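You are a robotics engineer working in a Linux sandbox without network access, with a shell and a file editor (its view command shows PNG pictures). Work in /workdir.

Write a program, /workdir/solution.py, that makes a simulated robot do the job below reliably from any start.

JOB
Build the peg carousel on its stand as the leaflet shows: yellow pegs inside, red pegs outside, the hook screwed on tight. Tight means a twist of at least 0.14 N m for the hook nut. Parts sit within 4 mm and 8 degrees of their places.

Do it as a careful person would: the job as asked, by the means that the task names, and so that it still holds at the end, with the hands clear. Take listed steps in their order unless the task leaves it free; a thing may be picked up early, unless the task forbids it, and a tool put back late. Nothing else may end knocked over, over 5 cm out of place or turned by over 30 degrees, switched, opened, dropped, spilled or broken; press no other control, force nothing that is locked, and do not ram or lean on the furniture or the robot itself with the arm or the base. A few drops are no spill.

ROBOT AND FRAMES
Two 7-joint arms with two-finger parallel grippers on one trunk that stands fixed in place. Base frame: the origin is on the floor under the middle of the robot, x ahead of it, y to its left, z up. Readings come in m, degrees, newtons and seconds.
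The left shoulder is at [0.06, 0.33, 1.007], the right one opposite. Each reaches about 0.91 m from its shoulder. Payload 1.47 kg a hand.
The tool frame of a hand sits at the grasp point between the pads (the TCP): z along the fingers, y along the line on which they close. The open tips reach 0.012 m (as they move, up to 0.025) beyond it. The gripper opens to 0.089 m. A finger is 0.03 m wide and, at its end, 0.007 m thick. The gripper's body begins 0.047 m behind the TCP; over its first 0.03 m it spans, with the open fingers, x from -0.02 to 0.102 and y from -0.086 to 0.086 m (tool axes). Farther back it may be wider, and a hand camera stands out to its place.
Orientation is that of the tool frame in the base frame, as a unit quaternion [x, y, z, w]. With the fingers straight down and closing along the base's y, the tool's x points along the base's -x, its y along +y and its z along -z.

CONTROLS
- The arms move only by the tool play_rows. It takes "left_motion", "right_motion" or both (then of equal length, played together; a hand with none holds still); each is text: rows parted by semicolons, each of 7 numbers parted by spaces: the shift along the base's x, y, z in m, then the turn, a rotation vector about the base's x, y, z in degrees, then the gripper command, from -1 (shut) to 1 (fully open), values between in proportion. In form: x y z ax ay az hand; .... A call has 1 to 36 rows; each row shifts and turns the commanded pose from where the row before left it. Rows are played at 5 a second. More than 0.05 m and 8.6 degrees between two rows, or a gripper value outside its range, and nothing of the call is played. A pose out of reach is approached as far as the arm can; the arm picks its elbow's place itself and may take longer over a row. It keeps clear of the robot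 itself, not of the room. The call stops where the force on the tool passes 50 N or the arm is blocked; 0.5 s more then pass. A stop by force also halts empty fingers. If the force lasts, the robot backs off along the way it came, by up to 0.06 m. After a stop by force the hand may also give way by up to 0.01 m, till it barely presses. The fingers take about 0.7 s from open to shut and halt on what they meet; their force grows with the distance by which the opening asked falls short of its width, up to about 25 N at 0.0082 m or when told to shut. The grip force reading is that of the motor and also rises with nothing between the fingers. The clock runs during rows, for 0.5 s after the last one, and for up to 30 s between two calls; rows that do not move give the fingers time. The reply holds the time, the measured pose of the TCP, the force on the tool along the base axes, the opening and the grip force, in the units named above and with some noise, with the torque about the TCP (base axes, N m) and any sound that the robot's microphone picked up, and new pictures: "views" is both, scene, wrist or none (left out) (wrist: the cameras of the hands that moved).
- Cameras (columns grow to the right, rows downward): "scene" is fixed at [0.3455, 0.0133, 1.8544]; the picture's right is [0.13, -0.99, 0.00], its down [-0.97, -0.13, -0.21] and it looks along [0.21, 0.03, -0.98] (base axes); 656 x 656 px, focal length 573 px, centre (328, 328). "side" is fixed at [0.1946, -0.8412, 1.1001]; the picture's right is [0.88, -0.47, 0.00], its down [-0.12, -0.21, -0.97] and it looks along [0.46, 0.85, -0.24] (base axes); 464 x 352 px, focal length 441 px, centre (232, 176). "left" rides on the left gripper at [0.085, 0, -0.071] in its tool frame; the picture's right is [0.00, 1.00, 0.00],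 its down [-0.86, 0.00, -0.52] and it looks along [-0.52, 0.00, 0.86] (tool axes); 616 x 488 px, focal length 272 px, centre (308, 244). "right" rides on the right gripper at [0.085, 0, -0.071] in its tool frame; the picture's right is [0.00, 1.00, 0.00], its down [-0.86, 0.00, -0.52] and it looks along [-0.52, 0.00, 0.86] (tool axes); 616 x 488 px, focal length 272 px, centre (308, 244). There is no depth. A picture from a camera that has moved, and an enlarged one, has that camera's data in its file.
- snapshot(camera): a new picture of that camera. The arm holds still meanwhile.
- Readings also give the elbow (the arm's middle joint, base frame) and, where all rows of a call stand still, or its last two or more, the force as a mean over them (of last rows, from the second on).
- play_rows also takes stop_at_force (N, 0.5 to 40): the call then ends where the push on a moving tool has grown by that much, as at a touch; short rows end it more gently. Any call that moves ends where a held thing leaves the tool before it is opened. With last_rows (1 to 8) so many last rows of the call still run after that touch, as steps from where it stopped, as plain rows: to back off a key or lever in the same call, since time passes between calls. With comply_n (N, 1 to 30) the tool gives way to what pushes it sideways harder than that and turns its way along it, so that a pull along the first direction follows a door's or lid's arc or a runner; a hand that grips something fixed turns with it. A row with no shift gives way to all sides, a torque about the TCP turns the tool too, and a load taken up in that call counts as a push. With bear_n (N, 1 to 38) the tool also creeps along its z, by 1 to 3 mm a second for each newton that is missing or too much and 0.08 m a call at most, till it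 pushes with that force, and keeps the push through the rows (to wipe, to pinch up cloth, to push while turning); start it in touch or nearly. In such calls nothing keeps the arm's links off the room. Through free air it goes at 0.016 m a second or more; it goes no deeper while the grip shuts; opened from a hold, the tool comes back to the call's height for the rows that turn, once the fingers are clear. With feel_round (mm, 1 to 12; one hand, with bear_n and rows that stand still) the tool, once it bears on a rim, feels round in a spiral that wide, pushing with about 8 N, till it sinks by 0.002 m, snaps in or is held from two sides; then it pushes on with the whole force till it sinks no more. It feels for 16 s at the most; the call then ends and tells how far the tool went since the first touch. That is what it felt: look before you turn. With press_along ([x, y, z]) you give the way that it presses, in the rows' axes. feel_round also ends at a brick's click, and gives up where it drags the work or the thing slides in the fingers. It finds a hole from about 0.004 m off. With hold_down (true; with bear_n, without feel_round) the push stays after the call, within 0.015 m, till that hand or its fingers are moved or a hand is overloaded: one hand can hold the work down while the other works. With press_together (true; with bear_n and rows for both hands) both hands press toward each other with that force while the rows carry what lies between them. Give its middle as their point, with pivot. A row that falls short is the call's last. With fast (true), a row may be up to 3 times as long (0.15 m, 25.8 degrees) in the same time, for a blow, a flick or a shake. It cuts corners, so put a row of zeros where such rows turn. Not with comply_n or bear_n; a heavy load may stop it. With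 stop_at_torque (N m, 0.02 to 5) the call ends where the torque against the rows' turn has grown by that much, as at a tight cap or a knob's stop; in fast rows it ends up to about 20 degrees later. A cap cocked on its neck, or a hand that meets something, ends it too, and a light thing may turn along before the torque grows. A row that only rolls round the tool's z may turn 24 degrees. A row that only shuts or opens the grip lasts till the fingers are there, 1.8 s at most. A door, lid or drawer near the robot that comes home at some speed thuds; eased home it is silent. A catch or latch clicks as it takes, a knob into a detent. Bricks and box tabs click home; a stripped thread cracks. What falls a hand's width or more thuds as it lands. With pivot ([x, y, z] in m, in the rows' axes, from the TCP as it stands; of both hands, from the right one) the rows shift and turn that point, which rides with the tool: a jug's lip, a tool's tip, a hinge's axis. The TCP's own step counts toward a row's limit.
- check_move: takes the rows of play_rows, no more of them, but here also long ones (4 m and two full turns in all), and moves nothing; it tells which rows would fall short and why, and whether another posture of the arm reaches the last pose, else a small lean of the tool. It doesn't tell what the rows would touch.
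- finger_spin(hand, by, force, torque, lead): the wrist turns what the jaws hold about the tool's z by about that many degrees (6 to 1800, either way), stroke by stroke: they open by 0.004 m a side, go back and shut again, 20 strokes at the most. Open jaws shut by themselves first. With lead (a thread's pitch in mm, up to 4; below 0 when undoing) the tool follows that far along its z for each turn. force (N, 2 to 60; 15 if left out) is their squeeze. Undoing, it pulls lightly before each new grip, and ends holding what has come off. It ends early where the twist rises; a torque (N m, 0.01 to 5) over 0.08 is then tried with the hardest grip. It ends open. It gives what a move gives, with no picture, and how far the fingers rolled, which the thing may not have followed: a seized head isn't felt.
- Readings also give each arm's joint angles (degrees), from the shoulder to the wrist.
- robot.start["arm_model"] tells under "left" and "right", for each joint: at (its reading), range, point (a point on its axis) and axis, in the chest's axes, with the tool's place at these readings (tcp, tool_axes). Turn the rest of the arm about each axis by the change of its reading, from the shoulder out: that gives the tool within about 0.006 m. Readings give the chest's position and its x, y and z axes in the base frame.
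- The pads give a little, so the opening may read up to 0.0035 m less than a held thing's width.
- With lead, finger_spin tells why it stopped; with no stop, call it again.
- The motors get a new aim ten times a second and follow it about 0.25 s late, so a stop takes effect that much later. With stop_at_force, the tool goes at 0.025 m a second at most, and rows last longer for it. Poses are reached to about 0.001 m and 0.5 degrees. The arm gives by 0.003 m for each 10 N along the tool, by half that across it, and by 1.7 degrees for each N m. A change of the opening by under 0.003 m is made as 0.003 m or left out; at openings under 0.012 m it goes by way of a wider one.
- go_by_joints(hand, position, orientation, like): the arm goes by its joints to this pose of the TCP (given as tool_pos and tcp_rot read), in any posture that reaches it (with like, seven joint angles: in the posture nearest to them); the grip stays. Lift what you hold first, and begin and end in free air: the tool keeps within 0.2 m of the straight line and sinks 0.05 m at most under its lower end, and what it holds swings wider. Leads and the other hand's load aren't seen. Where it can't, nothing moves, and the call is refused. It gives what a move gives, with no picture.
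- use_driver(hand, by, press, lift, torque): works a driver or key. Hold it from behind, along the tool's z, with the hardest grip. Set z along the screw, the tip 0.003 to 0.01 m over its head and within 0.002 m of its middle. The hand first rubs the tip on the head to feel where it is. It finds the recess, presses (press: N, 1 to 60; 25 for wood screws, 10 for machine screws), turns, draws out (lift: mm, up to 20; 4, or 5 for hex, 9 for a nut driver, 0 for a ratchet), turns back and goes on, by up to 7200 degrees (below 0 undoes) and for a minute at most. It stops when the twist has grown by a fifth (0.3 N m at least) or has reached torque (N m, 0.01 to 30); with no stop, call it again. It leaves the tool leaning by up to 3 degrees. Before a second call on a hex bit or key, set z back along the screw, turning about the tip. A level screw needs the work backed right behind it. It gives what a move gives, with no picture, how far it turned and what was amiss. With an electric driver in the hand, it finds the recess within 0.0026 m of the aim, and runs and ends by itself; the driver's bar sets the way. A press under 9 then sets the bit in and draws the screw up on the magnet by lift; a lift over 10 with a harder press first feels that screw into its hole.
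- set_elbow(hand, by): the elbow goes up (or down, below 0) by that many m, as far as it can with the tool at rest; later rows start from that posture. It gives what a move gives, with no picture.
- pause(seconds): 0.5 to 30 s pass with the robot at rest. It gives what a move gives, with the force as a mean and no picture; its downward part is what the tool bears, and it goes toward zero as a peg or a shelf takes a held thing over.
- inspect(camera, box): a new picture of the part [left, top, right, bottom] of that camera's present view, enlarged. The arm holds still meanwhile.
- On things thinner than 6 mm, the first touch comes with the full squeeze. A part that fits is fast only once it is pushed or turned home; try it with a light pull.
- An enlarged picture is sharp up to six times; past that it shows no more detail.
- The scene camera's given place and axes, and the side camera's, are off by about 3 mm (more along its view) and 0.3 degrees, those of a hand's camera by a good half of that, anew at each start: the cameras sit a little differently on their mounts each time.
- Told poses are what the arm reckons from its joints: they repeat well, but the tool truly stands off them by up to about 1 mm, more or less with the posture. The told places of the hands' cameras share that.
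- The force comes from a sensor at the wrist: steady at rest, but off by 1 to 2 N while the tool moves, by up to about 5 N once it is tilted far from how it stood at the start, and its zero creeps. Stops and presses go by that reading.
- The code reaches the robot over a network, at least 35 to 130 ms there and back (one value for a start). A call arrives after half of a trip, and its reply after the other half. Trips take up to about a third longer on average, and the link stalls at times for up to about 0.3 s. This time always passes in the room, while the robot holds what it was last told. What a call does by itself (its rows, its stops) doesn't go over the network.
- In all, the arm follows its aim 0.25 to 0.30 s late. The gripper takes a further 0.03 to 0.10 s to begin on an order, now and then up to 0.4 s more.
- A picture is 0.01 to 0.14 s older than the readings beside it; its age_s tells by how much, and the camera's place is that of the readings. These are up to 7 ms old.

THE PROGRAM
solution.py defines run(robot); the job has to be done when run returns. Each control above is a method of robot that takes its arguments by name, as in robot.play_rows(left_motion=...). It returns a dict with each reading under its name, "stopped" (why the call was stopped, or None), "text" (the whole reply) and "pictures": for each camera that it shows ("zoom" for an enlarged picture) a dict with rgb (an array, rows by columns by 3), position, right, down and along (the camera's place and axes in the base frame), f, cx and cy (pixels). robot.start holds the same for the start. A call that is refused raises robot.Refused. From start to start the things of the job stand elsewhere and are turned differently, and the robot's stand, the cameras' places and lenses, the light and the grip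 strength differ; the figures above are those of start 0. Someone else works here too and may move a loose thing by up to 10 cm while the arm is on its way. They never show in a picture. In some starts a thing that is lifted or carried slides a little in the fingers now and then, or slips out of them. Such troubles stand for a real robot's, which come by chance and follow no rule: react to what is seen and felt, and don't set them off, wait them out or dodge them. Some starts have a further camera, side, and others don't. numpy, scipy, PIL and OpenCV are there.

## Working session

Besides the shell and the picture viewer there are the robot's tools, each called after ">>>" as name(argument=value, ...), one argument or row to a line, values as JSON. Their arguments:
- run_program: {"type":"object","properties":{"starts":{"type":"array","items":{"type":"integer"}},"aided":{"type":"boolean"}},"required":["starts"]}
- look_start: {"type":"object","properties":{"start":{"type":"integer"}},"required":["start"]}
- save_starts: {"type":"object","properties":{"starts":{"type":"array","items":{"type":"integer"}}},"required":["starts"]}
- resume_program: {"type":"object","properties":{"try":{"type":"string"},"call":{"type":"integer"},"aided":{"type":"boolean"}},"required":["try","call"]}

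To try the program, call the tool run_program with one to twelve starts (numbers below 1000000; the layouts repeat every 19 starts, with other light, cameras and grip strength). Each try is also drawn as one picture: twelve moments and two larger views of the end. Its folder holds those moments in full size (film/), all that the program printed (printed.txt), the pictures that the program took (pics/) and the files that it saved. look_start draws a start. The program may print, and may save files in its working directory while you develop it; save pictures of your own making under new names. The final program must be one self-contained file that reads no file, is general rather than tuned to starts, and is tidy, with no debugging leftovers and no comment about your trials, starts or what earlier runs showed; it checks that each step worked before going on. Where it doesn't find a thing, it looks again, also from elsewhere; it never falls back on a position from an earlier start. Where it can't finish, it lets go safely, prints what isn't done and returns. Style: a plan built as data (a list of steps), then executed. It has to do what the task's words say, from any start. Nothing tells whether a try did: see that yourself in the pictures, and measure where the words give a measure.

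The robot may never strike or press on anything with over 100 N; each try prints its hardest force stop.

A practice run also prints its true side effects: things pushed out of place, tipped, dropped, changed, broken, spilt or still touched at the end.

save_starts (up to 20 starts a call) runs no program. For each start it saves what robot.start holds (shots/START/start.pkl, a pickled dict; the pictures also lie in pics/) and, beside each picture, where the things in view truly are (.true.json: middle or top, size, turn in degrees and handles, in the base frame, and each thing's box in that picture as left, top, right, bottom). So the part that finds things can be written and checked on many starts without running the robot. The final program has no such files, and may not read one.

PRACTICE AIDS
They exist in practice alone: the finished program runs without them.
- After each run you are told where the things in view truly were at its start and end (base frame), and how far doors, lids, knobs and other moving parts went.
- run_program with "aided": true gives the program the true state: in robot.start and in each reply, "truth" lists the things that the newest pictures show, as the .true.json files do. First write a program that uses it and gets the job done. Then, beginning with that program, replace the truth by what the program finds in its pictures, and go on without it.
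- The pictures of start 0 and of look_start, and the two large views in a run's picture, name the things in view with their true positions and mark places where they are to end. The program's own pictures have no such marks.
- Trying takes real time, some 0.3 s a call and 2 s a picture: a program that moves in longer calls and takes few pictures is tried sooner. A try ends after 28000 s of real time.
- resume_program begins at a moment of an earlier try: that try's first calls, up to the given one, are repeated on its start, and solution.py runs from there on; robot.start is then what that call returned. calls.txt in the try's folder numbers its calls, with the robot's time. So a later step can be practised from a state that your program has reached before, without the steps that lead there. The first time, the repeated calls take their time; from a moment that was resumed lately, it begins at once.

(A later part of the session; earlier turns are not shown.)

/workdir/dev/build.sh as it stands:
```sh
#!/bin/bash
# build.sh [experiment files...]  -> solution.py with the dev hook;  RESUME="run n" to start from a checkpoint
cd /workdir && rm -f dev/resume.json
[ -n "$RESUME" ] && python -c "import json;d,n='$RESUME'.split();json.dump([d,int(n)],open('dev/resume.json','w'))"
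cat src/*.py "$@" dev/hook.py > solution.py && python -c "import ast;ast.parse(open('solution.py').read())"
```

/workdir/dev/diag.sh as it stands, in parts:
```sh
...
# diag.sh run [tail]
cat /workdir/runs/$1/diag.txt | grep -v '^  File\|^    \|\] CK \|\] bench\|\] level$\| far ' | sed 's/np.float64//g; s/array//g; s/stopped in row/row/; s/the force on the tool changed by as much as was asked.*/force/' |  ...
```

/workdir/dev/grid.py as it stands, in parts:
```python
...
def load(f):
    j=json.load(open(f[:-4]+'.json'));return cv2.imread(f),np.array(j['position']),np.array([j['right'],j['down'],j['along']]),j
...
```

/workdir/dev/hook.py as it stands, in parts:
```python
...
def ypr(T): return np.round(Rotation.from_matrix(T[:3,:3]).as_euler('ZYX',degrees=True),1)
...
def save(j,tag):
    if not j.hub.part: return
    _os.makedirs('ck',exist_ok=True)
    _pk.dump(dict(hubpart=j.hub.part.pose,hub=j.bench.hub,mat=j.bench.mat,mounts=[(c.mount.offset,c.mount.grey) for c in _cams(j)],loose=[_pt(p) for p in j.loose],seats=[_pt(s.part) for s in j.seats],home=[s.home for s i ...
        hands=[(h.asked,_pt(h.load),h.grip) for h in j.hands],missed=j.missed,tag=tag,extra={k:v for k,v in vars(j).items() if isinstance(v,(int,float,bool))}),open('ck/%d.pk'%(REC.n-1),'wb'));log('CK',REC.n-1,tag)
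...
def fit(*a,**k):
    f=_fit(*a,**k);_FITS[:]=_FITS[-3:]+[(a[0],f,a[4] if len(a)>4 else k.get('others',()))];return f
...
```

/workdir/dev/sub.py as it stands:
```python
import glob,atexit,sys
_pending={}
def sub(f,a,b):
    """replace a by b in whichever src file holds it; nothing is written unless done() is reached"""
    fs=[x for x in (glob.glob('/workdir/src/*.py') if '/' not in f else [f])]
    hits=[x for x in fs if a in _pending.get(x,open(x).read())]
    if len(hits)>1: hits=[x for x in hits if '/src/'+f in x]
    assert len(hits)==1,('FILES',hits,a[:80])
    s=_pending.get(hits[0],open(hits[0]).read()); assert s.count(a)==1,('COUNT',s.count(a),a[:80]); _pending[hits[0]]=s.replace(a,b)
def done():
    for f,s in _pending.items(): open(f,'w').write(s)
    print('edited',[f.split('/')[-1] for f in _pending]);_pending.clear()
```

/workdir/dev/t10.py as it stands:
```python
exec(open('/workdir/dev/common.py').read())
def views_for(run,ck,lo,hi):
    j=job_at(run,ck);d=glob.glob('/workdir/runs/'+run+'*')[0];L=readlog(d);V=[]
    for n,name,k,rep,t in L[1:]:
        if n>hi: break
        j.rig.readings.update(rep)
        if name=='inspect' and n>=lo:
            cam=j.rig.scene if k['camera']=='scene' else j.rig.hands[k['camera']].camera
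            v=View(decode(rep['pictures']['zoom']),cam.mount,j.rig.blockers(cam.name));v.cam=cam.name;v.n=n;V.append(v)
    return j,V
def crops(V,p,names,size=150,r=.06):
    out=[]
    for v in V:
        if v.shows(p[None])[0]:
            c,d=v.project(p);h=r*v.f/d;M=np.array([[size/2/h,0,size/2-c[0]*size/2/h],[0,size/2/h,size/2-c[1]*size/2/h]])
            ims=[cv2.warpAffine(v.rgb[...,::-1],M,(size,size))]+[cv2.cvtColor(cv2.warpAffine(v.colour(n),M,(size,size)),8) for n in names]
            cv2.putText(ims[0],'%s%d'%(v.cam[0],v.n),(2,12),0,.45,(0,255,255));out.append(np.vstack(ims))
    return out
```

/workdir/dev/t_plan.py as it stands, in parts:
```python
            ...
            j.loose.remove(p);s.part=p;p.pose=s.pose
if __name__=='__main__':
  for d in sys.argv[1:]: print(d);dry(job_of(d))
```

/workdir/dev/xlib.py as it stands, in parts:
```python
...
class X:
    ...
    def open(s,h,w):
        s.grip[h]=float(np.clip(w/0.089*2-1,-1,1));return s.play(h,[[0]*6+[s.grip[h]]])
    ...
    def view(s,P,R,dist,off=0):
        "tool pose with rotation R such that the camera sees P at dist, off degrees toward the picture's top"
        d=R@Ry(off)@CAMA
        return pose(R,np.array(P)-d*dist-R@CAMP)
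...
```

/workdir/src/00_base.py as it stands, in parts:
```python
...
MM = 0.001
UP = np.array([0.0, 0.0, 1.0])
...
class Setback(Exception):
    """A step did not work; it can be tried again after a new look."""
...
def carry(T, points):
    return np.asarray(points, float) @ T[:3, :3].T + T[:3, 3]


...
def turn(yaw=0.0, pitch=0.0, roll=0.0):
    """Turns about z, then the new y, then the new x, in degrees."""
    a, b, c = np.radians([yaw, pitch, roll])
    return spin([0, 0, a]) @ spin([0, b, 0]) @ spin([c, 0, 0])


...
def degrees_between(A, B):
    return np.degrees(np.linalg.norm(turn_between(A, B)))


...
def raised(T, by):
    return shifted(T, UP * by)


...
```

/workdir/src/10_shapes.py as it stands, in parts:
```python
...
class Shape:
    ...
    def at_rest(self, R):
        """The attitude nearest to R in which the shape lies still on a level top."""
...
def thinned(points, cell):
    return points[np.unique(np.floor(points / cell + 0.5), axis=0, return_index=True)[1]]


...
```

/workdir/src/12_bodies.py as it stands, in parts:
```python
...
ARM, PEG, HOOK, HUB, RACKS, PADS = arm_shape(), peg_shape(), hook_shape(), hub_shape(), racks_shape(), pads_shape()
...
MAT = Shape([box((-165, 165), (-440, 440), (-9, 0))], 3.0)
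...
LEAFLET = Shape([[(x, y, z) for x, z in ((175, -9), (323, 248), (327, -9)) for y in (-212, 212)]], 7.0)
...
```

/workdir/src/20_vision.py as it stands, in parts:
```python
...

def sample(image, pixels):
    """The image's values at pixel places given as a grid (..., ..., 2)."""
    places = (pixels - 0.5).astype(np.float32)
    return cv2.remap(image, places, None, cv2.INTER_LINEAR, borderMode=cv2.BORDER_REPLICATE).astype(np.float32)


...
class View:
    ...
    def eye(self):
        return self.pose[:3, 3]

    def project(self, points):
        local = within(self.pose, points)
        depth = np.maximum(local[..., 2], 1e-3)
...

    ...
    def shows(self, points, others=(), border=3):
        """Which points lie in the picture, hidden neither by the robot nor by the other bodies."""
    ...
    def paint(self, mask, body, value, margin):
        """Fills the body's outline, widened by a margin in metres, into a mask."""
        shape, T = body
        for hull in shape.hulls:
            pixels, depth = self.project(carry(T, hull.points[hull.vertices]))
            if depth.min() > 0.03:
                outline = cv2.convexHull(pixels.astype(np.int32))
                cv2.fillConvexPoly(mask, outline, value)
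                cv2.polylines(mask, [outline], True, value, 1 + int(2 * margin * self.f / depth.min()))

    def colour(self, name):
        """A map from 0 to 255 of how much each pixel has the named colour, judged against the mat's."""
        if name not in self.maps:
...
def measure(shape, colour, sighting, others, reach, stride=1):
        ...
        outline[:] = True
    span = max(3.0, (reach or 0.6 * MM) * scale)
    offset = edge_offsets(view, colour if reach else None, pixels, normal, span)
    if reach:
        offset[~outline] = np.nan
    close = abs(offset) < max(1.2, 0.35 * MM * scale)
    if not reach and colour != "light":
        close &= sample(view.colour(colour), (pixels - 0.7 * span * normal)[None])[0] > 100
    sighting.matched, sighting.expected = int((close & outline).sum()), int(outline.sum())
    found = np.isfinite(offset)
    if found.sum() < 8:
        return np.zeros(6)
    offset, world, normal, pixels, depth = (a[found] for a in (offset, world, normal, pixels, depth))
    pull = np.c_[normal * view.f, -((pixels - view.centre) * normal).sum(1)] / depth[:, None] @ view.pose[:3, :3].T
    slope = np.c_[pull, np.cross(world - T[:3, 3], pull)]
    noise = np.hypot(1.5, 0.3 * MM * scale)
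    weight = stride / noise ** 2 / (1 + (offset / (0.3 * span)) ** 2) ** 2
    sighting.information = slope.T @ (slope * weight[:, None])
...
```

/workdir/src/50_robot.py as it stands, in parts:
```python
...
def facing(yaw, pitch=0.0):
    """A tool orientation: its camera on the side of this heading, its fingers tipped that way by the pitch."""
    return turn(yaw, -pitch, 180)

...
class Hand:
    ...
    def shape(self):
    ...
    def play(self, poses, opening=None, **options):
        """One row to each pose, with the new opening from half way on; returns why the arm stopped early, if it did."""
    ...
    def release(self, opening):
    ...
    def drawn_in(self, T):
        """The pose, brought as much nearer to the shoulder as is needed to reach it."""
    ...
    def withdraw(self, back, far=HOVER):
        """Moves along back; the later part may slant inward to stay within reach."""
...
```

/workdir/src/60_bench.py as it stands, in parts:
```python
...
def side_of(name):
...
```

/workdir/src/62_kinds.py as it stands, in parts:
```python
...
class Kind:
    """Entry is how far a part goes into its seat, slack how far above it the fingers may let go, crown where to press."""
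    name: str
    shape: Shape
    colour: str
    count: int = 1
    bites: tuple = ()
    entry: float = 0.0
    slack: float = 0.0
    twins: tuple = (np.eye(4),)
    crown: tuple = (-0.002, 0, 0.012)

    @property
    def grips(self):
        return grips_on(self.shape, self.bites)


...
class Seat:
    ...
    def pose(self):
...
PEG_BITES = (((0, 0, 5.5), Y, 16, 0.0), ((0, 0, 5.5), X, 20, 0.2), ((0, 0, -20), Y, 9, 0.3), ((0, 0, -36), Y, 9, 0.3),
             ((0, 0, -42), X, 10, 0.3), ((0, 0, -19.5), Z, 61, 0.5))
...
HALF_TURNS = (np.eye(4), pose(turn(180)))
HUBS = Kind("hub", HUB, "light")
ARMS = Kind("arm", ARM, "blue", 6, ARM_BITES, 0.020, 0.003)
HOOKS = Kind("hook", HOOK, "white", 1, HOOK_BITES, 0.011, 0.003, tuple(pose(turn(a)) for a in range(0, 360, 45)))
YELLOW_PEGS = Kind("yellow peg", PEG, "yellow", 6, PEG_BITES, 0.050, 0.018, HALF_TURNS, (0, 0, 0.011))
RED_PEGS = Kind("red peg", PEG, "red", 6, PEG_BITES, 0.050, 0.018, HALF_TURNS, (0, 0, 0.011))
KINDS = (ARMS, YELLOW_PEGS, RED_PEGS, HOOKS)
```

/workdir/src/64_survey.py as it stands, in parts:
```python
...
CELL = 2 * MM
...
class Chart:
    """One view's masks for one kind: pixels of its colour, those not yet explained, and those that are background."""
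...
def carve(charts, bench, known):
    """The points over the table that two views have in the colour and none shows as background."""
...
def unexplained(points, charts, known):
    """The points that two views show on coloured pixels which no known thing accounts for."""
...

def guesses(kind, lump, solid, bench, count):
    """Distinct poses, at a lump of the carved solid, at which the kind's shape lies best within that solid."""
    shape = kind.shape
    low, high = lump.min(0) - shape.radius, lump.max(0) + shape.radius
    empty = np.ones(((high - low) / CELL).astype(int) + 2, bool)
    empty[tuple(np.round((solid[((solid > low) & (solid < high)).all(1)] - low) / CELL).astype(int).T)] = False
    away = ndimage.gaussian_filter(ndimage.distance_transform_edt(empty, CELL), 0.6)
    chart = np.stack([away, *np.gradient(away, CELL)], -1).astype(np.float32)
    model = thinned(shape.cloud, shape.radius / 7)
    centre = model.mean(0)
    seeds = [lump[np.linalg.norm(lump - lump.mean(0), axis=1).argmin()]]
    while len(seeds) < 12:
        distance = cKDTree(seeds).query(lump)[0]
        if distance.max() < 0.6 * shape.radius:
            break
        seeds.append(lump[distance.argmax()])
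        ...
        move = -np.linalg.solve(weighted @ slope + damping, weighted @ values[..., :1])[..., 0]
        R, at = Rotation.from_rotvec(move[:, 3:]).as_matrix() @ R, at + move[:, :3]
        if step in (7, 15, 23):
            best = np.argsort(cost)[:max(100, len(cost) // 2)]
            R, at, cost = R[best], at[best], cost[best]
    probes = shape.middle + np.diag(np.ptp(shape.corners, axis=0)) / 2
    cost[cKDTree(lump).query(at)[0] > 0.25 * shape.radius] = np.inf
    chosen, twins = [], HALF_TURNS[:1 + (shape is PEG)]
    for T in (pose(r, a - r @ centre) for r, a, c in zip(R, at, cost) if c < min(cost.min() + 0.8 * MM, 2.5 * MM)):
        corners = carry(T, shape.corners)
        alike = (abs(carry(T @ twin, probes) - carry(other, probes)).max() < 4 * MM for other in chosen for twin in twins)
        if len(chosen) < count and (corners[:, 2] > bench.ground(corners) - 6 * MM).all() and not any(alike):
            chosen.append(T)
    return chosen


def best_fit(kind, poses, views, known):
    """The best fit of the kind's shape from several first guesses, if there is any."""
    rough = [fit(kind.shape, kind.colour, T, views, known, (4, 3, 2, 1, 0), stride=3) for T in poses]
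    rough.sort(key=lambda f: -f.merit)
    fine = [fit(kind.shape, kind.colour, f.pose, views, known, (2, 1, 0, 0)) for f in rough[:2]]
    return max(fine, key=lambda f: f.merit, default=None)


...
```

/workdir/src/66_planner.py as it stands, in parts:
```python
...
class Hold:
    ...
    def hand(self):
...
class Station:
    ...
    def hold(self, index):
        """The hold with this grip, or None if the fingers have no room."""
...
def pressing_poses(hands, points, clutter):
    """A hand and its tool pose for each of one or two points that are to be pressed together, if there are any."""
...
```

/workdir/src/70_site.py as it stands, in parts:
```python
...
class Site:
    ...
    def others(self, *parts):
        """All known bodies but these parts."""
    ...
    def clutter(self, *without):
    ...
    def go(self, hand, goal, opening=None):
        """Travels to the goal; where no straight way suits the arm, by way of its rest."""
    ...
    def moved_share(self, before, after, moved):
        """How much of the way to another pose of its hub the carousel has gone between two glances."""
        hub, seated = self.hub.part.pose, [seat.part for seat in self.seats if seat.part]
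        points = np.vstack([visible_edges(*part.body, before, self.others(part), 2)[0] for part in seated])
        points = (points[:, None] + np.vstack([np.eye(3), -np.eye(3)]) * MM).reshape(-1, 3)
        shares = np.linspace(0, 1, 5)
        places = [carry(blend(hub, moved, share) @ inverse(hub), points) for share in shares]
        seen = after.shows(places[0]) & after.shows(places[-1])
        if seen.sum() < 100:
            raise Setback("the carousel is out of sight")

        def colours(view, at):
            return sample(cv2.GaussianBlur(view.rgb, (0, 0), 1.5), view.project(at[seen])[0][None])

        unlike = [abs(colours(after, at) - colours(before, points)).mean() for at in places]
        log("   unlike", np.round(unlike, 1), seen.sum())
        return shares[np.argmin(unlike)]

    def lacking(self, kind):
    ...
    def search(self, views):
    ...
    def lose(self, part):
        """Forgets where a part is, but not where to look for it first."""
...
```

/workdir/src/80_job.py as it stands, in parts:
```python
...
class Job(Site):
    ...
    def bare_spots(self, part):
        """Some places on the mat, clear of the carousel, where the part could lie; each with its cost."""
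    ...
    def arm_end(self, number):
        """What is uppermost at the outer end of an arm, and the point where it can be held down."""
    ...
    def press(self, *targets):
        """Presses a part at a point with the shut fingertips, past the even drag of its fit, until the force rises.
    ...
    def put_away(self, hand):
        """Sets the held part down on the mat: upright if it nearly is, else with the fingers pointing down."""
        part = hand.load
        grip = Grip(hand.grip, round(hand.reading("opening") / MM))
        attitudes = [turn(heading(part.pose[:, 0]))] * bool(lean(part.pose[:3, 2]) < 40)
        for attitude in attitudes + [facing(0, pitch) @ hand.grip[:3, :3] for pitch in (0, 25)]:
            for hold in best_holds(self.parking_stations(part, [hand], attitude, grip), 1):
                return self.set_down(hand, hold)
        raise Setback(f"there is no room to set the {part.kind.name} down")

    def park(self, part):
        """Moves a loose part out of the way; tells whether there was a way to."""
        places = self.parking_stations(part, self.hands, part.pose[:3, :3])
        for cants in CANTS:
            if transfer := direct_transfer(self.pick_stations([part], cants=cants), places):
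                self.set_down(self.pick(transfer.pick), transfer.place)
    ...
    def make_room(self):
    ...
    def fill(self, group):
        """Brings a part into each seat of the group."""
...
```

```bash
cd /workdir && cat > /tmp/a.py <<'E'
exec(open('/workdir/dev/t10.py').read())
j,V=views_for('035_start9',343,19,58)
known=j.others();kind=HOOKS;bench=j.bench
best=None
for yaw in (95,105,115,-65,-75,-85):
  for roll in range(0,360,30):
    R=HOOK.at_rest(turn(yaw+90,95)@turn(roll))
    if R[0,2]>0: continue
    T=pose(R,(.762,.018,0));T=raised(T,.749-carry(T,HOOK.corners)[:,2].min())
    f=fit(HOOK,'white',T,V,known,(8,6,4,3,2,1,0,0),stride=2)
    if not best or f.merit>best.merit: best=f
f=fit(HOOK,'white',best.pose,V,known,(2,1,0,0));print(f.score,f.pose[:3,3],ypr(f.pose),[(s.view.cam[0]+str(s.view.n),s.matched,s.expected) for s in f.sightings if s.expected])
np.save('/tmp/hook9.npy',f.pose)
charts=[Chart(v,kind,bench) for v in V]
for chart, body in itertools.product(charts, known):
    if body[0] not in (RACKS, MAT): chart.view.paint(chart.fresh, body, 0, 2 * MM)
solid=carve(charts,bench,known)
d=cKDTree(solid).query(carry(f.pose,thinned(HOOK.cloud,HOOK.radius/7)))[0];print('cost',np.minimum(d,.004).mean()*1e3)
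U=unexplained(solid,charts,known)
ims=[]
for c in charts:
    if c.view.shows(np.array([[.77,.05,.79]]))[0]:
        im=c.view.rgb[...,::-1].copy();im[c.fresh>0]=im[c.fresh>0]//2+(0,0,127);im[c.background>0]=im[c.background>0]//2+(127,0,0)
        ims.append(cv2.resize(im.astype('u1'),(440,380)))
cv2.imwrite('dev/m1.png',np.vstack([np.hstack((ims*2)[k:k+3]) for k in (0,3)]));print(len(ims))
E
python /tmp/a.py
```

```text
0.2843966179861645 [0.7641 0.0147 0.7775] [ 174.34  -85.07 -174.91] [('s25', 43, 194), ('s28', 15, 69), ('l32', 49, 180), ('l34', 24, 33), ('l38', 26, 112), ('l39', 34, 139), ('l41', 14, 87), ('r50', 96, 223), ('r52', 12, 59), ('r53', 57, 200)]
cost 1.3628060332624132
6
```

View /workdir/dev/m1.png

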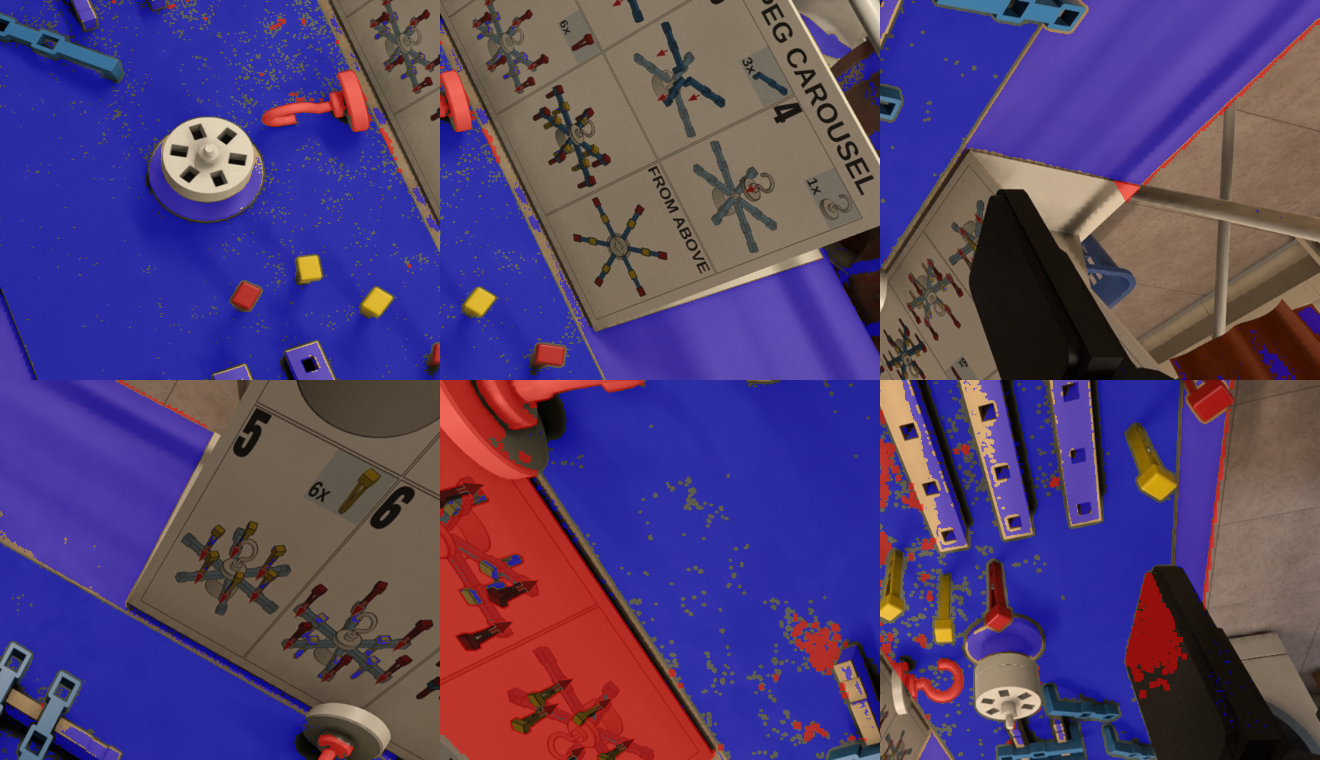

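```bash
cd /workdir && cat > dev/t11.py <<'E'
# regression of the search on logged first surveys
exec(open('/workdir/dev/t10.py').read())
for run in sys.argv[1:]:
    d=glob.glob('/workdir/runs/'+run)[0];cks=sorted(int(os.path.basename(f)[:-3]) for f in glob.glob(d+'/ck/*'))
    tags={c:pickle.load(open(d+'/ck/%d.pk'%c,'rb'))['tag'] for c in cks}
    b=[c for c in cks if tags[c]=='bench'][0];s=[c for c in cks if tags[c]=='survey'][0]
    j,V=views_for(run,s,b+1,min(s,b+42));ref=j.loose;j.loose=[];t=time.time();j.search(V)
    def off(p): 
        q=min((q for q in ref if q.kind is p.kind),key=lambda q:np.linalg.norm(q.middle-p.middle),default=p)
        return np.linalg.norm(q.middle-p.middle)*1e3,min(degrees_between(q.pose@w,p.pose) for w in HALF_TURNS[:1+(p.kind.shape is PEG)])
    print(run,len(V),'%.0fs'%(time.time()-t),[(j.lacking(k),round(min([p.score for p in j.loose if p.kind is k],default=0),2)) for k in KINDS],[(p.kind.name,round(p.score,2),np.round(off(p))) for p in j.loose if off(p)[0]>2 or off(p)[1]>6],flush=True)
E
cat > /tmp/e3.py <<'E'
exec(open('dev/sub.py').read())
sub('20','''            pixels, depth = self.project(carry(T, hull.points[hull.vertices]))
            if depth.min() > 0.03:
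                outline = cv2.convexHull(pixels.astype(np.int32))
                cv2.fillConvexPoly(mask, outline, value)
                cv2.polylines(mask, [outline], True, value, 1 + int(2 * margin * self.f / depth.min()))
''','''            pixels, depth = self.project(carry(T, hull.points[hull.vertices]))
            if depth.min() < 0.03:
                pixels, depth = self.project(carry(T, shape.cloud))
            if depth.max() > 0.03:
                outline = cv2.convexHull(pixels[depth > 0.03].astype(np.int32))
                cv2.fillConvexPoly(mask, outline, value)
                cv2.polylines(mask, [outline], True, value, 1 + int(2 * margin * self.f / max(depth.min(), 0.1)))
''')
done()
E
python /tmp/e3.py; (python dev/t11.py 035_start9 035_start8 035_start10 035_start11 035_start12 035_start13 & python dev/t11.py 035_start15 035_start18 034_start1 034_start3 034_start4; wait) 2>&1 | sed 's/np.float64//g;s/array//g' | cut -c1-220
```

```text
edited ['20_vision.py']
035_start15 33 37s [(0, 0.78), (0, 0.93), (0, 0.92), (1, 0)] []
035_start9 33 38s [(0, 0.83), (0, 0.85), (0, 0.89), (1, 0)] []
035_start8 32 37s [(0, 0.85), (0, 0.87), (0, 0.87), (0, 0.74)] []
035_start18 31 42s [(0, 0.61), (0, 0.75), (0, 0.81), (0, 0.63)] [('arm', 0.67, ([ 20., 180.]))]
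035_start10 31 51s [(0, 0.86), (0, 0.77), (0, 0.93), (0, 0.92)] []
034_start1 32 51s [(0, 0.79), (0, 0.73), (0, 0.69), (0, 0.83)] []
035_start11 32 49s [(0, 0.82), (0, 0.8), (0, 0.61), (0, 0.8)] [('red peg', 0.61, ([ 1., 73.]))]
034_start3 32 48s [(0, 0.66), (0, 0.63), (0, 0.78), (0, 0.7)] [('arm', 0.66, ([ 20., 179.]))]
035_start12 31 33s [(0, 0.79), (0, 0.9), (0, 0.91), (0, 0.8)] []
034_start4 30 37s [(0, 0.45), (1, 0.74), (0, 0.74), (0, 0.73)] [('arm', 0.45, ([ 22., 160.]))]
035_start13 31 24s [(0, 0.74), (0, 0.72), (0, 0.77), (0, 0.56)] []
```

```bash
cd /workdir && cat > /tmp/e3.py <<'E'
exec(open('dev/sub.py').read())
sub('20','''        shape, T = body
        for hull in shape.hulls:
            pixels, depth = self.project(carry(T, hull.points[hull.vertices]))
            if depth.min() < 0.03:
                pixels, depth = self.project(carry(T, shape.cloud))
            if depth.max() > 0.03:
''','''        shape, T = body
        for points in [shape.cloud] if shape is LEAFLET else [hull.points for hull in shape.hulls]:
            pixels, depth = self.project(carry(T, points))
            if depth.max() > 0.03:
''')
sub('62','''    """Entry is how far a part goes into its seat, slack how far above it the fingers may let go, crown where to press."""
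''','''    """A sort of part. Lookalikes are turns that change its looks little, twins those that suit its seat as well.

    Entry is how far it goes into its seat, slack how far above that the fingers may let go, crown where to press.
    """
''')
sub('62','''    bites: tuple = ()
''','''    bites: tuple = ()
    lookalikes: tuple = ()
''')
sub('62','''HUBS = Kind''','''EIGHTHS = tuple(pose(turn(a)) for a in range(0, 360, 45))
ROLLS = tuple(pose(turn(roll=a), (np.eye(3) - turn(roll=a)) @ UP * 0.006) for a in (90, 180, 270))
HUBS = Kind''')
sub('62','ARM_BITES, 0.020','ARM_BITES, ROLLS, 0.020')
sub('62','HOOK_BITES, 0.011, 0.003, tuple(pose(turn(a)) for a in range(0, 360, 45)))','HOOK_BITES, EIGHTHS[1:], 0.011, 0.003, EIGHTHS)')
sub('62','"yellow", 6, PEG_BITES, ','"yellow", 6, PEG_BITES, EIGHTHS[1:4], ')
sub('62','"red", 6, PEG_BITES, ','"red", 6, PEG_BITES, EIGHTHS[1:4], ')
sub('64','''    """The best fit of the kind's shape from several first guesses, if there is any."""
    rough = [fit(kind.shape, kind.colour, T, views, known, (4, 3, 2, 1, 0), stride=3) for T in poses]
    rough.sort(key=lambda f: -f.merit)
    fine = [fit(kind.shape, kind.colour, f.pose, views, known, (2, 1, 0, 0)) for f in rough[:2]]
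    return max(fine, key=lambda f: f.merit, default=None)
''','''    """The best fit of the kind's shape from several first guesses, and from lookalikes of a middling best."""
    fine = []
    for _ in range(3):
        rough = [fit(kind.shape, kind.colour, T, views, known, (4, 3, 2, 1, 0), stride=3) for T in poses]
        rough.sort(key=lambda f: -f.merit)
        fresh = [fit(kind.shape, kind.colour, f.pose, views, known, (2, 1, 0, 0)) for f in rough[:2]]
        fine = sorted(fine + fresh, key=lambda f: -f.merit)
        if not fine or fine[0] not in fresh or not 0.25 < fine[0].score < 0.85:
            break
        poses = [fine[0].pose @ other for other in kind.lookalikes]
    return fine[0] if fine else None
''')
sub('64','''def guesses(kind, lump, solid, bench, count):
    """Distinct poses, at a lump of the carved solid, at which the kind's shape lies best within that solid."""
    shape = kind.shape
    low, high = lump.min(0) - shape.radius, lump.max(0) + shape.radius
    empty = np.ones(((high - low) / CELL).astype(int) + 2, bool)
    empty[tuple(np.round((solid[((solid > low) & (solid < high)).all(1)] - low) / CELL).astype(int).T)] = False
    away = ndimage.gaussian_filter(ndimage.distance_transform_edt(empty, CELL), 0.6)
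''','''def distances(points, low, high):
    """How far each cell of a box is from the points."""
    empty = np.ones(((high - low) / CELL).astype(int) + 2, bool)
    empty[tuple(np.round((points[((points > low) & (points < high)).all(1)] - low) / CELL).astype(int).T)] = False
    return ndimage.distance_transform_edt(empty, CELL)


def guesses(kind, lump, solid, bench, count):
    """Distinct poses at which the kind's shape lies best within the carved solid, and near a lump of it."""
    shape = kind.shape
    low, high = lump.min(0) - shape.radius, lump.max(0) + shape.radius
    away = distances(solid, low, high) + 0.3 * np.minimum(distances(lump, low, high), 0.008) * (kind is HOOKS)
    away = ndimage.gaussian_filter(away, 0.6)
''')
sub('64','2.5 * MM)):','2.8 * MM)):')
done()
E
python /tmp/e3.py; (python dev/t11.py 035_start9 035_start8 035_start10 035_start11 035_start12 035_start13 & python dev/t11.py 035_start15 035_start18 034_start1 034_start3 034_start4; wait) 2>&1 | sed 's/np.float64//g;s/array//g' | cut -c1-220
```

```text
edited ['20_vision.py', '62_kinds.py', '64_survey.py']
035_start15 33 70s [(0, 0.78), (0, 0.93), (0, 0.92), (0, 0.74)] []
035_start9 33 70s [(0, 0.83), (0, 0.85), (0, 0.89), (0, 0.49)] []
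035_start8 32 35s [(0, 0.85), (0, 0.87), (0, 0.87), (0, 0.76)] []
035_start18 31 43s [(0, 0.61), (0, 0.75), (0, 0.81), (0, 0.62)] []
035_start10 31 52s [(0, 0.86), (0, 0.77), (0, 0.93), (0, 0.92)] []
034_start1 32 49s [(0, 0.79), (0, 0.73), (0, 0.69), (0, 0.84)] []
035_start11 32 56s [(0, 0.82), (0, 0.8), (0, 0.86), (0, 0.8)] [('red peg', 0.9, ([ 1., 15.]))]
034_start3 32 58s [(0, 0.78), (0, 0.63), (0, 0.78), (0, 0.69)] []
035_start12 31 37s [(0, 0.79), (0, 0.9), (0, 0.91), (0, 0.8)] []
034_start4 30 35s [(0, 0.45), (1, 0.74), (0, 0.74), (0, 0.73)] [('arm', 0.45, ([ 22., 160.]))]
035_start13 31 21s [(0, 0.74), (0, 0.72), (0, 0.77), (0, 0.57)] []
```

```bash
cd /workdir && cat > /tmp/e3.py <<'E'
exec(open('dev/sub.py').read())
sub('20','''    sighting.matched, sighting.expected = int((close & outline).sum()), int(outline.sum())
''','''    sighting.matched, sighting.expected = int((close & outline).sum()), int(outline.sum() * TELLING.get(colour, 1))
''')
sub('20','''

def sample(image, pixels):''','''TELLING = {"white": 0.8}  # the share of an outline that can show: shaded white takes on the mat's colour


def sample(image, pixels):''')
done()
E
python /tmp/e3.py; cat > dev/dry.py <<'E'
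exec(open('/workdir/dev/t10.py').read())
class Dry(Job):
    def pick(s,hold):
        s.cur=hold.station.target;s.loose.remove(s.cur);s.note='%s%s%.0f'%(s.cur.kind.name[0],'/'*bool(hold.station.cant),hold.cost);s.first=hold;return hold.hand
    def hand_over(s,hand,step): s.note+='~';return step.taker
    def set_in(s,hand,hold):
        seat=hold.station.target;seat.part,seat.home=s.cur,True;s.cur.pose=raised(hold.station.pose,-seat.kind.slack);s.out.append(s.note+'>%.0f'%hold.cost)
        if seat.kind.shape is PEG:
            t=[(seat.part,carry(seat.pose,seat.kind.crown)),s.arm_end(s.arm_seats.index(seat.host)+3)];parts,pts=zip(*t)
            if not pressing_poses(s.hands,pts,s.clutter(*parts)): s.out.append('NOPRESS')
    def set_down(s,hand,hold): s.cur.pose=hold.station.pose;s.loose.append(s.cur);s.out.append('('+s.note+')')
def dry(run):
    d=glob.glob('/workdir/runs/'+run)[0];cks=sorted(int(os.path.basename(f)[:-3]) for f in glob.glob(d+'/ck/*'))
    tags={c:pickle.load(open(d+'/ck/%d.pk'%c,'rb'))['tag'] for c in cks};s=[c for c in cks if tags[c]=='survey'][0]
    j,V=views_for(run,s,[c for c in cks if tags[c]=='bench'][0]+1,s)
    if any(map(j.lacking,KINDS)): j.search(V)
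    j.__class__=Dry;j.out=[];j.setbacks=0;return j
if __name__=='__main__':
  for run in sys.argv[1:]:
    j=dry(run);t=time.time()
    try:
        j.make_room()
        for g in j.groups: j.out.append('|');j.fill(g)
    except Setback as e: j.out.append('FAIL %s'%e);pickle.dump([(p.kind.name,p.pose) for p in j.loose],open('/tmp/left_%s.pk'%run,'wb'))
    print(run,'%.0fs'%(time.time()-t),*j.out,flush=True)
E
(python dev/dry.py 035_start9 035_start8 035_start10 035_start11 035_start12 035_start13 & python dev/dry.py 035_start15 035_start18 034_start1 008_start7 008_start16 008_start17; wait) 2>&1 | cut -c1-330
```

```text
edited ['20_vision.py']
Still running in the background as job /tmp/bash_jobs.1000/ae8a5ef14894 (pid 8041).
```

```bash
cat /tmp/bash_jobs.1000/ae8a5ef14894/stdout; ps aux | grep dry.py | head -3
```

```text
edited ['20_vision.py']
agent     8074  0.0  0.0   4320  2656 ?        S    11:57   0:00 grep dry.py
```

```bash
cat /tmp/bash_jobs.1000/ae8a5ef14894/stdout
```

```text
edited ['20_vision.py']
035_start15 244s (a0) (y0) | a0>1 a0>1 a0>1 | a1>2 a1>4 a1>4 | h0~>0 | y0>0 y0>0 y0>0 y0>0 y0>0 y0>0 | r0>0 r0>0 r0>0 r0>0 r0>0 r0>0
035_start9 170s (r0) (h0) | a1>1 a0>1 a0>2 | a1>4 a2>2 a1>4 | h0~>0 | y0>0 y1>0 y1>0 y0>0 y2>0 y2>0 | r0>1 r0>0 r0>0 r0>0 r0>0 r0>0
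035_start18 128s (y0) | a1>1 a2>1 a2>2 | a1>4 a1>4 a1>4 | h0~>0 | y0>0 y0>0 y0>0 y0>0 y0>0 y1>0 | r0>0 r0>0 r0>0 r0>0 r1>0 r0>0
035_start8 137s (a1) (y0) (h0) | a0>1 a0>1 a0>1 | a0>2 a1>4 a1~>2 | h0~>0 | y0>0 y0>0 y0>0 y0>0 y0>0 y0>0 | r0>1 r0>0 r0>0 r1>0 r1>1 r0>0
034_start1 132s (y1) (h0) | a0>1 a0>1 a0>1 | a1>4 a0>3 a/2>2 | h0~~>0 | y0>1 y0>0 y0>1 y1>2 y0>0 y0>0 | r2>2 r0>0 r2>3 r1>2 r0>0 r1>1
Traceback (most recent call last):
  File "/workdir/dev/dry.py", line 20, in <module>
    j=dry(run);t=time.time()
  File "/workdir/dev/dry.py", line 14, in dry
    tags={c:pickle.load(open(d+'/ck/%d.pk'%c,'rb'))['tag'] for c in cks};s=[c for c in cks if tags[c]=='survey'][0]
                                                                           ~~~~~~~~~~~~~~~~~~~~~~~~~~~~~~~~~~~~~^^^
IndexError: list index out of range
035_start10 65s (h0) | a0>1 a0>1 a2>1 | a1>4 a1>4 a1~>2 | h0~>0 | y0>0 y0>0 y0>1 y1>1 y1>0 y0>0 | r0>0 r0>0 r0>0 r0>0 r1>0 r0>0
035_start11 70s (a1) (y0) (h0) | a0>1 a0>1 a1>1 | a1>4 a1>4 a1>4 | h0~>0 | y0>0 y0>0 y0>0 y0>0 y0>0 y0>0 | r0>0 r0>1 r0>0 r1>0 r0>0 r0>0
035_start12 59s (r0) | a0>1 a0>1 a0>1 | a1>4 a1>5 a1>4 | h1~>0 | y0>0 y0>0 y0>0 y1>0 y0>0 y1>1 | r0>0 r0>0 r0>0 r0>0 r0>0 r0>0
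035_start13 53s (y1) | a0>3 a2>3 a2>4 | a1>5 a1>5 a/3>3 | h0~>0 | y0>0 y0>0 y0>0 y0>0 y0>0 y0>0 | r1>2 r1>0 r1>1 r1>0 r0>0 r1>2
```

```bash
cd /workdir && cat > /tmp/e3.py <<'E'
exec(open('dev/sub.py').read())
sub('70','''        """How much of the way to another pose of its hub the carousel has gone between two glances."""''',
'''        """How much of the way to another pose of its hub the carousel has gone between two glances; NaN if unseen."""''')
sub('70','''            raise Setback("the carousel is out of sight")''','''            return np.nan''')
sub('80','''                return self.set_down(hand, hold)
        raise Setback(f"there is no room to set the {part.kind.name} down")
''','''                return self.set_down(hand, hold)
        spot = min(self.bare_spots(part), key=lambda option: option[1] - side_of(hand.name) * 5 * option[0][1])[0]
        self.go(hand, hand.drawn_in(pose(facing(0), spot + UP * 0.17)))
        hand.play([raised(hand.tool, -d) for d in np.arange(0.005, 0.17, 0.005)], stop_at_force=4)
        hand.release(grip.width + 14)
        self.lose(part)
        hand.withdraw(UP)
''')
done()
E
python /tmp/e3.py && dev/build.sh
```

```text
edited ['70_site.py', '80_job.py']
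```

>>> run_program(
  starts=[7,16,17,1],
  aided=true,
)

```text
start 7: the program ran to its end; ended at 1110 s after 705 calls; force stops 0; side effects: none; picture: runs/036_start7/film.png
truly, at the start (base frame, m): carousel arm middle [0.625, 0.49, 0.768], turned 0.0 degrees; hanging peg middle [0.653, -0.311, 0.779], turned -26.0 degrees; hanging peg middle [0.451, -0.284, 0.779], turned 139.0 degrees; carousel arm middle [0.5, 0.455, 0.756], turned -95.0 degrees; hanging peg middle [0.654, -0.05, 0.779], turned 14.0 degrees; hanging peg middle [0.674, -0.188, 0.756], turned 4.0 degrees; carousel arm middle [0.741, 0.334, 0.756], turned -65.0 degrees; hanging peg middle [0.747, -0.23, 0.756], turned -81.0 degrees; hanging peg middle [0.674, 0.008, 0.779], turned -9.0 degrees; carousel arm middle [0.62, 0.411, 0.758], turned 91.0 degrees; hanging peg middle [0.728, -0.167, 0.779], turned -157.0 degrees; hanging peg middle [0.546, -0.167, 0.769], turned 119.0 degrees; carousel arm middle [0.625, 0.314, 0.768], turned 0.0 degrees; hanging peg middle [0.713, 0.066, 0.779], turned 104.0 degrees; hanging peg middle [0.68, -0.231, 0.757], turned -132.0 degrees; carousel arm middle [0.537, 0.206, 0.756], turned 109.0 degrees
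truly, at the end (base frame, m): carousel arm middle [0.7, 0.05, 0.775], turned -36.0 degrees; hanging peg middle [0.668, -0.276, 0.757], turned -130.0 degrees; hanging peg middle [0.451, -0.284, 0.779], turned 139.0 degrees; carousel arm middle [0.658, -0.248, 0.794], turned 61.0 degrees; hanging peg middle [0.489, -0.05, 0.779], turned 60.0 degrees; hanging peg middle [0.674, -0.189, 0.756], turned 4.0 degrees; carousel arm middle [0.661, -0.376, 0.779], turned -58.0 degrees; hanging peg middle [0.747, -0.231, 0.756], turned -81.0 degrees; hanging peg middle [0.51, 0.249, 0.779], turned 82.0 degrees; carousel arm middle [0.62, 0.411, 0.758], turned 91.0 degrees; hanging peg middle [0.728, -0.167, 0.779], turned -157.0 degrees; hanging peg middle [0.546, -0.167, 0.769], turned 119.0 degrees; carousel arm middle [0.635, 0.166, 0.79], turned 87.0 degrees; hanging peg middle [0.543, 0.342, 0.756], turned -67.0 degrees; hanging peg middle [0.68, -0.231, 0.757], turned -132.0 degrees; carousel arm middle [0.636, 0.171, 0.773], turned 86.0 degrees
Setback: the arm slipped out of the fingers.
Setback: the arm is not in its place.
Setback: something lies where the arm was to be set down.
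Setback: the right arm has no free way.
Setback: something lies where the arm was to be set down.
Setback: the arm has turned too far in the fingers.
Setback: the arm is not in its place.
Setback: the arm is not in its place.
Not done: set three arms into the slots between; start the hook on the stud; screw the hook tight; see that the carousel sits level; press the yellow pegs into the inner holes; press the red pegs into the outer holes; see that the carousel still sits level; look the carousel over with the hands clear.
real 1524 s, cpu 164 s, calls 706

start 16: the program ran to its end; ended at 1680 s after 825 calls; force stops 0; side effects: none; picture: runs/036_start16/film.png
truly, at the start (base frame, m): carousel arm middle [0.637, 0.365, 0.769], turned 155.0 degrees; hanging peg middle [0.659, -0.379, 0.779], turned 106.0 degrees; hanging peg middle [0.654, -0.433, 0.779], turned -105.0 degrees; carousel arm middle [0.468, 0.199, 0.756], turned 77.0 degrees; hanging peg middle [0.595, -0.156, 0.779], turned -3.0 degrees; hanging peg middle [0.387, -0.353, 0.77], turned -19.0 degrees; carousel arm middle [0.507, 0.35, 0.769], turned 34.0 degrees; hanging peg middle [0.44, -0.324, 0.779], turned -75.0 degrees; hanging peg middle [0.51, -0.106, 0.779], turned -174.0 degrees; carousel arm middle [0.745, 0.254, 0.754], turned 130.0 degrees; hanging peg middle [0.679, -0.23, 0.779], turned -148.0 degrees; hanging peg middle [0.602, -0.448, 0.779], turned 157.0 degrees; carousel arm middle [0.575, 0.214, 0.768], turned 0.0 degrees; hanging peg middle [0.674, -0.152, 0.779], turned 68.0 degrees; hanging peg middle [0.605, -0.415, 0.779], turned -173.0 degrees; carousel arm middle [0.542, 0.076, 0.756], turned -22.0 degrees
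truly, at the end (base frame, m): carousel arm middle [0.651, 0.023, 0.815], turned 25.0 degrees; hanging peg middle [0.588, 0.068, 0.811], turned -92.0 degrees; hanging peg middle [0.695, 0.044, 0.811], turned 26.0 degrees; carousel arm middle [0.522, 0.033, 0.815], turned 146.0 degrees; hanging peg middle [0.647, -0.052, 0.811], turned -36.0 degrees; hanging peg middle [0.685, -0.079, 0.811], turned -35.0 degrees; carousel arm middle [0.578, -0.083, 0.815], turned -95.0 degrees; hanging peg middle [0.515, -0.042, 0.811], turned -159.0 degrees; hanging peg middle [0.474, -0.062, 0.811], turned -155.0 degrees; carousel arm middle [0.517, -0.041, 0.815], turned -154.0 degrees; hanging peg middle [0.521, 0.034, 0.811], turned -36.0 degrees; hanging peg middle [0.574, -0.131, 0.811], turned 86.0 degrees; carousel arm middle [0.588, 0.066, 0.815], turned 87.0 degrees; hanging peg middle [0.578, -0.085, 0.811], turned 84.0 degrees; hanging peg middle [0.483, 0.06, 0.811], turned -34.0 degrees; carousel arm middle [0.645, -0.051, 0.815], turned -35.0 degrees
Setback: the hook is not where it was.
Setback: a part has come loose.
Setback: the fingers have missed the hook's ring.
The carousel is built.
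real 2655 s, cpu 154 s, calls 826

start 17: the program ran to its end; ended at 1393 s after 726 calls; force stops 0; side effects: none; picture: runs/036_start17/film.png
truly, at the start (base frame, m): carousel arm middle [0.515, 0.3, 0.756], turned 119.0 degrees; hanging peg middle [0.523, -0.397, 0.779], turned 148.0 degrees; hanging peg middle [0.456, -0.276, 0.779], turned 173.0 degrees; carousel arm middle [0.68, 0.471, 0.751], turned -60.0 degrees; hanging peg middle [0.462, 0.091, 0.779], turned 148.0 degrees; hanging peg middle [0.561, -0.264, 0.779], turned 141.0 degrees; carousel arm middle [0.541, 0.403, 0.779], turned -26.0 degrees; hanging peg middle [0.459, -0.239, 0.779], turned -85.0 degrees; hanging peg middle [0.679, -0.122, 0.779], turned 33.0 degrees; carousel arm middle [0.675, 0.338, 0.771], turned 45.0 degrees; hanging peg middle [0.598, -0.357, 0.779], turned -137.0 degrees; hanging peg middle [0.686, -0.362, 0.779], turned 139.0 degrees; carousel arm middle [0.625, 0.264, 0.768], turned 0.0 degrees; hanging peg middle [0.453, -0.013, 0.779], turned 91.0 degrees; hanging peg middle [0.735, -0.197, 0.779], turned 56.0 degrees; carousel arm middle [0.637, 0.181, 0.756], turned 179.0 degrees
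truly, at the end (base frame, m): carousel arm middle [0.625, -0.034, 0.814], turned -94.0 degrees; hanging peg middle [0.694, -0.001, 0.811], turned -34.0 degrees; hanging peg middle [0.733, -0.027, 0.811], turned 147.0 degrees; carousel arm middle [0.697, 0.074, 0.814], turned 27.0 degrees; hanging peg middle [0.698, 0.075, 0.811], turned 26.0 degrees; hanging peg middle [0.739, 0.095, 0.811], turned -150.0 degrees; carousel arm middle [0.634, 0.115, 0.814], turned 88.0 degrees; hanging peg middle [0.562, 0.007, 0.811], turned 27.0 degrees; hanging peg middle [0.621, -0.082, 0.811], turned -94.0 degrees; carousel arm middle [0.563, 0.008, 0.814], turned -154.0 degrees; hanging peg middle [0.567, 0.082, 0.811], turned -34.0 degrees; hanging peg middle [0.528, 0.108, 0.815], turned -37.0 degrees; carousel arm middle [0.692, 0.0, 0.814], turned -33.0 degrees; hanging peg middle [0.625, -0.036, 0.811], turned -93.0 degrees; hanging peg middle [0.636, 0.162, 0.81], turned 84.0 degrees; carousel arm middle [0.568, 0.081, 0.814], turned 147.0 degrees
Setback: the hook is not where it was.
Setback: the yellow peg is not where it was.
The carousel is built.
real 2347 s, cpu 132 s, calls 727

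start 1: the program ran to its end; ended at 2079 s after 1230 calls; force stops 0; side effects: none; picture: runs/036_start1/film.png
truly, at the start (base frame, m): carousel arm middle [0.675, 0.44, 0.768], turned 0.0 degrees; hanging peg middle [0.583, -0.371, 0.779], turned -134.0 degrees; hanging peg middle [0.782, -0.229, 0.779], turned 164.0 degrees; carousel arm middle [0.671, 0.376, 0.771], turned -179.0 degrees; hanging peg middle [0.61, -0.052, 0.779], turned 27.0 degrees; hanging peg middle [0.552, -0.273, 0.779], turned -123.0 degrees; carousel arm middle [0.781, 0.34, 0.756], turned 91.0 degrees; hanging peg middle [0.752, -0.36, 0.779], turned -136.0 degrees; hanging peg middle [0.706, -0.101, 0.779], turned -55.0 degrees; carousel arm middle [0.557, 0.321, 0.756], turned -68.0 degrees; hanging peg middle [0.681, -0.367, 0.779], turned -100.0 degrees; hanging peg middle [0.759, -0.317, 0.779], turned -49.0 degrees; carousel arm middle [0.694, 0.3, 0.771], turned -163.0 degrees; hanging peg middle [0.779, 0.032, 0.779], turned 127.0 degrees; hanging peg middle [0.722, -0.296, 0.779], turned 179.0 degrees; carousel arm middle [0.627, 0.145, 0.756], turned -90.0 degrees
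truly, at the end (base frame, m): carousel arm middle [0.743, 0.001, 0.814], turned -32.0 degrees; hanging peg middle [0.615, 0.08, 0.811], turned -30.0 degrees; hanging peg middle [0.684, 0.162, 0.81], turned 86.0 degrees; carousel arm middle [0.683, 0.114, 0.814], turned 88.0 degrees; hanging peg middle [0.683, 0.116, 0.811], turned -92.0 degrees; hanging peg middle [0.788, 0.097, 0.811], turned -150.0 degrees; carousel arm middle [0.615, 0.005, 0.814], turned -152.0 degrees; hanging peg middle [0.747, 0.075, 0.811], turned -154.0 degrees; hanging peg middle [0.576, 0.105, 0.818], turned 144.0 degrees; carousel arm middle [0.746, 0.075, 0.814], turned 28.0 degrees; hanging peg middle [0.613, 0.004, 0.811], turned -152.0 degrees; hanging peg middle [0.676, -0.083, 0.811], turned 85.0 degrees; carousel arm middle [0.678, -0.035, 0.814], turned -92.0 degrees; hanging peg middle [0.745, 0.0, 0.811], turned -31.0 degrees; hanging peg middle [0.784, -0.025, 0.81], turned 149.0 degrees; carousel arm middle [0.617, 0.079, 0.814], turned 148.0 degrees
Setback: no hook is within reach.
Setback: the yellow peg is not where it was.
Setback: the red peg is not where it was.
The carousel is built.
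real 3081 s, cpu 287 s, calls 1231
```

```bash
cd /workdir && cat > dev/d2.sh <<'E'
#!/bin/bash
# d2.sh run from to  (call numbers): full log between
awk -v a=$2 -v b=$3 '{n=substr($1,2)+0} n>=a&&n<=b' /workdir/runs/$1/diag.txt | grep -v '\] CK \| far ' | sed 's/np.float64//g; s/np.int64//g; s/array//g; s/stopped in row/row/; s/the force on the tool changed by as much as was asked.*/force/; s/  */ /g; s/^\[\([0-9]*\) [0-9]*\]/\1/' | cut -c1-${4:-170}
E
chmod +x dev/d2.sh; grep "TRUE tilt\|TRUE ('tilt\|pressed" runs/036_start17/diag.txt | sed 's/np.float64//g; s/[()]//g' | tail -26 | cut -c1-130; grep "TRUE ('tilt\|pressed" runs/036_start1/diag.txt | sed 's/np.float64//g; s/[()]//g' | tail -12 | cut -c1-130
```

```text
[190 332]    TRUE 'tilt 0.3 z -1.1 n5', 'gap', []
[222 389]    TRUE 'tilt 0.3 z -1.2 n6', 'gap', []
[367 719]    pressed to -2.4
[368 719]    TRUE 'tilt 0.0 z 0.0 n6', 'gap', [-0.5]
[399 776]    pressed to -1.1
[400 776]    TRUE 'tilt 0.0 z 0.0 n6', 'gap', [-0.5, -0.5]
[427 830]    pressed to -2.4
[428 830]    TRUE 'tilt 0.0 z -0.0 n6', 'gap', [-0.5, -0.5]
[456 886]    pressed to -2.1
[457 886]    TRUE 'tilt 0.0 z 0.0 n6', 'gap', [-0.5, -0.5, -0.5]
[485 939]    pressed to -1.5
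[486 939]    TRUE 'tilt 0.0 z -0.0 n6', 'gap', [-0.5, -0.5, -0.5, -0.5]
[544 1054]    pressed to -1.5
[545 1054]    TRUE 'tilt 0.0 z -0.0 n6', 'gap', [-0.5, -0.5, -0.5, -0.5, -0.5]
[576 1112]    pressed to -4.9
[577 1112]    TRUE 'tilt 0.3 z -0.2 n6', 'gap', [0.0, 0.2, -0.2, -0.5, -0.7, -0.2]
[605 1165]    pressed to -4.1
[606 1165]    TRUE 'tilt 0.3 z -0.3 n6', 'gap', [0.0, 0.1, -0.3, -0.0, -0.3, 0.2]
[632 1216]    pressed to -2.2
[633 1216]    TRUE 'tilt 0.3 z -0.3 n6', 'gap', [0.0, 0.1, -0.3, -0.4, -0.0, -0.3, 0.2]
[662 1269]    pressed to -4.0
[663 1269]    TRUE 'tilt 0.3 z -0.7 n6', 'gap', [0.3, 0.4, 0.5, 0.7, -0.2, 0.0, -0.0, 0.4]
[689 1323]    pressed to 0.4
[690 1323]    TRUE 'tilt 0.3 z -0.8 n6', 'gap', [0.2, 0.1, 0.5, 0.6, 0.2, 0.5, 4.6, -0.0, 0.9]
[719 1373]    pressed to -4.2
[720 1373]    TRUE 'tilt 0.0 z -1.0 n6', 'gap', [0.5, 0.5, 0.5, 0.5, 0.5, 0.5, 0.5, 4.5, 0.5, -0.5]
[1081 1783]    pressed to -5.1
[1082 1783]    TRUE 'tilt 0.3 z -0.2 n6', 'gap', [-0.5, -0.2, 0.2, 0.0, -0.7, -0.2]
[1110 1837]    pressed to -3.2
[1111 1837]    TRUE 'tilt 0.0 z -0.3 n6', 'gap', [-0.2, -0.2, -0.2, -0.2, -0.2, -0.2]
[1141 1899]    pressed to -5.5
[1142 1899]    TRUE 'tilt 0.3 z -0.5 n6', 'gap', [0.2, 0.5, 0.3, 0.3, 0.2, -0.2, -0.2]
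[1170 1950]    pressed to -2.8
[1171 1950]    TRUE 'tilt 0.3 z -0.8 n6', 'gap', [0.5, -0.1, 0.7, 0.6, 0.5, 0.2, 0.2, -0.9]
[1198 2007]    pressed to -3.6
[1199 2007]    TRUE 'tilt 0.3 z -0.8 n6', 'gap', [-0.0, -0.9, 0.2, 0.6, 0.5, 0.2, 0.6, 0.7, -0.1]
[1224 2060]    pressed to 0.3
[1225 2060]    TRUE 'tilt 0.0 z -1.0 n6', 'gap', [0.5, -0.5, 0.5, 0.5, 0.5, 7.5, 0.5, 0.5, 0.5, -0.5]
```

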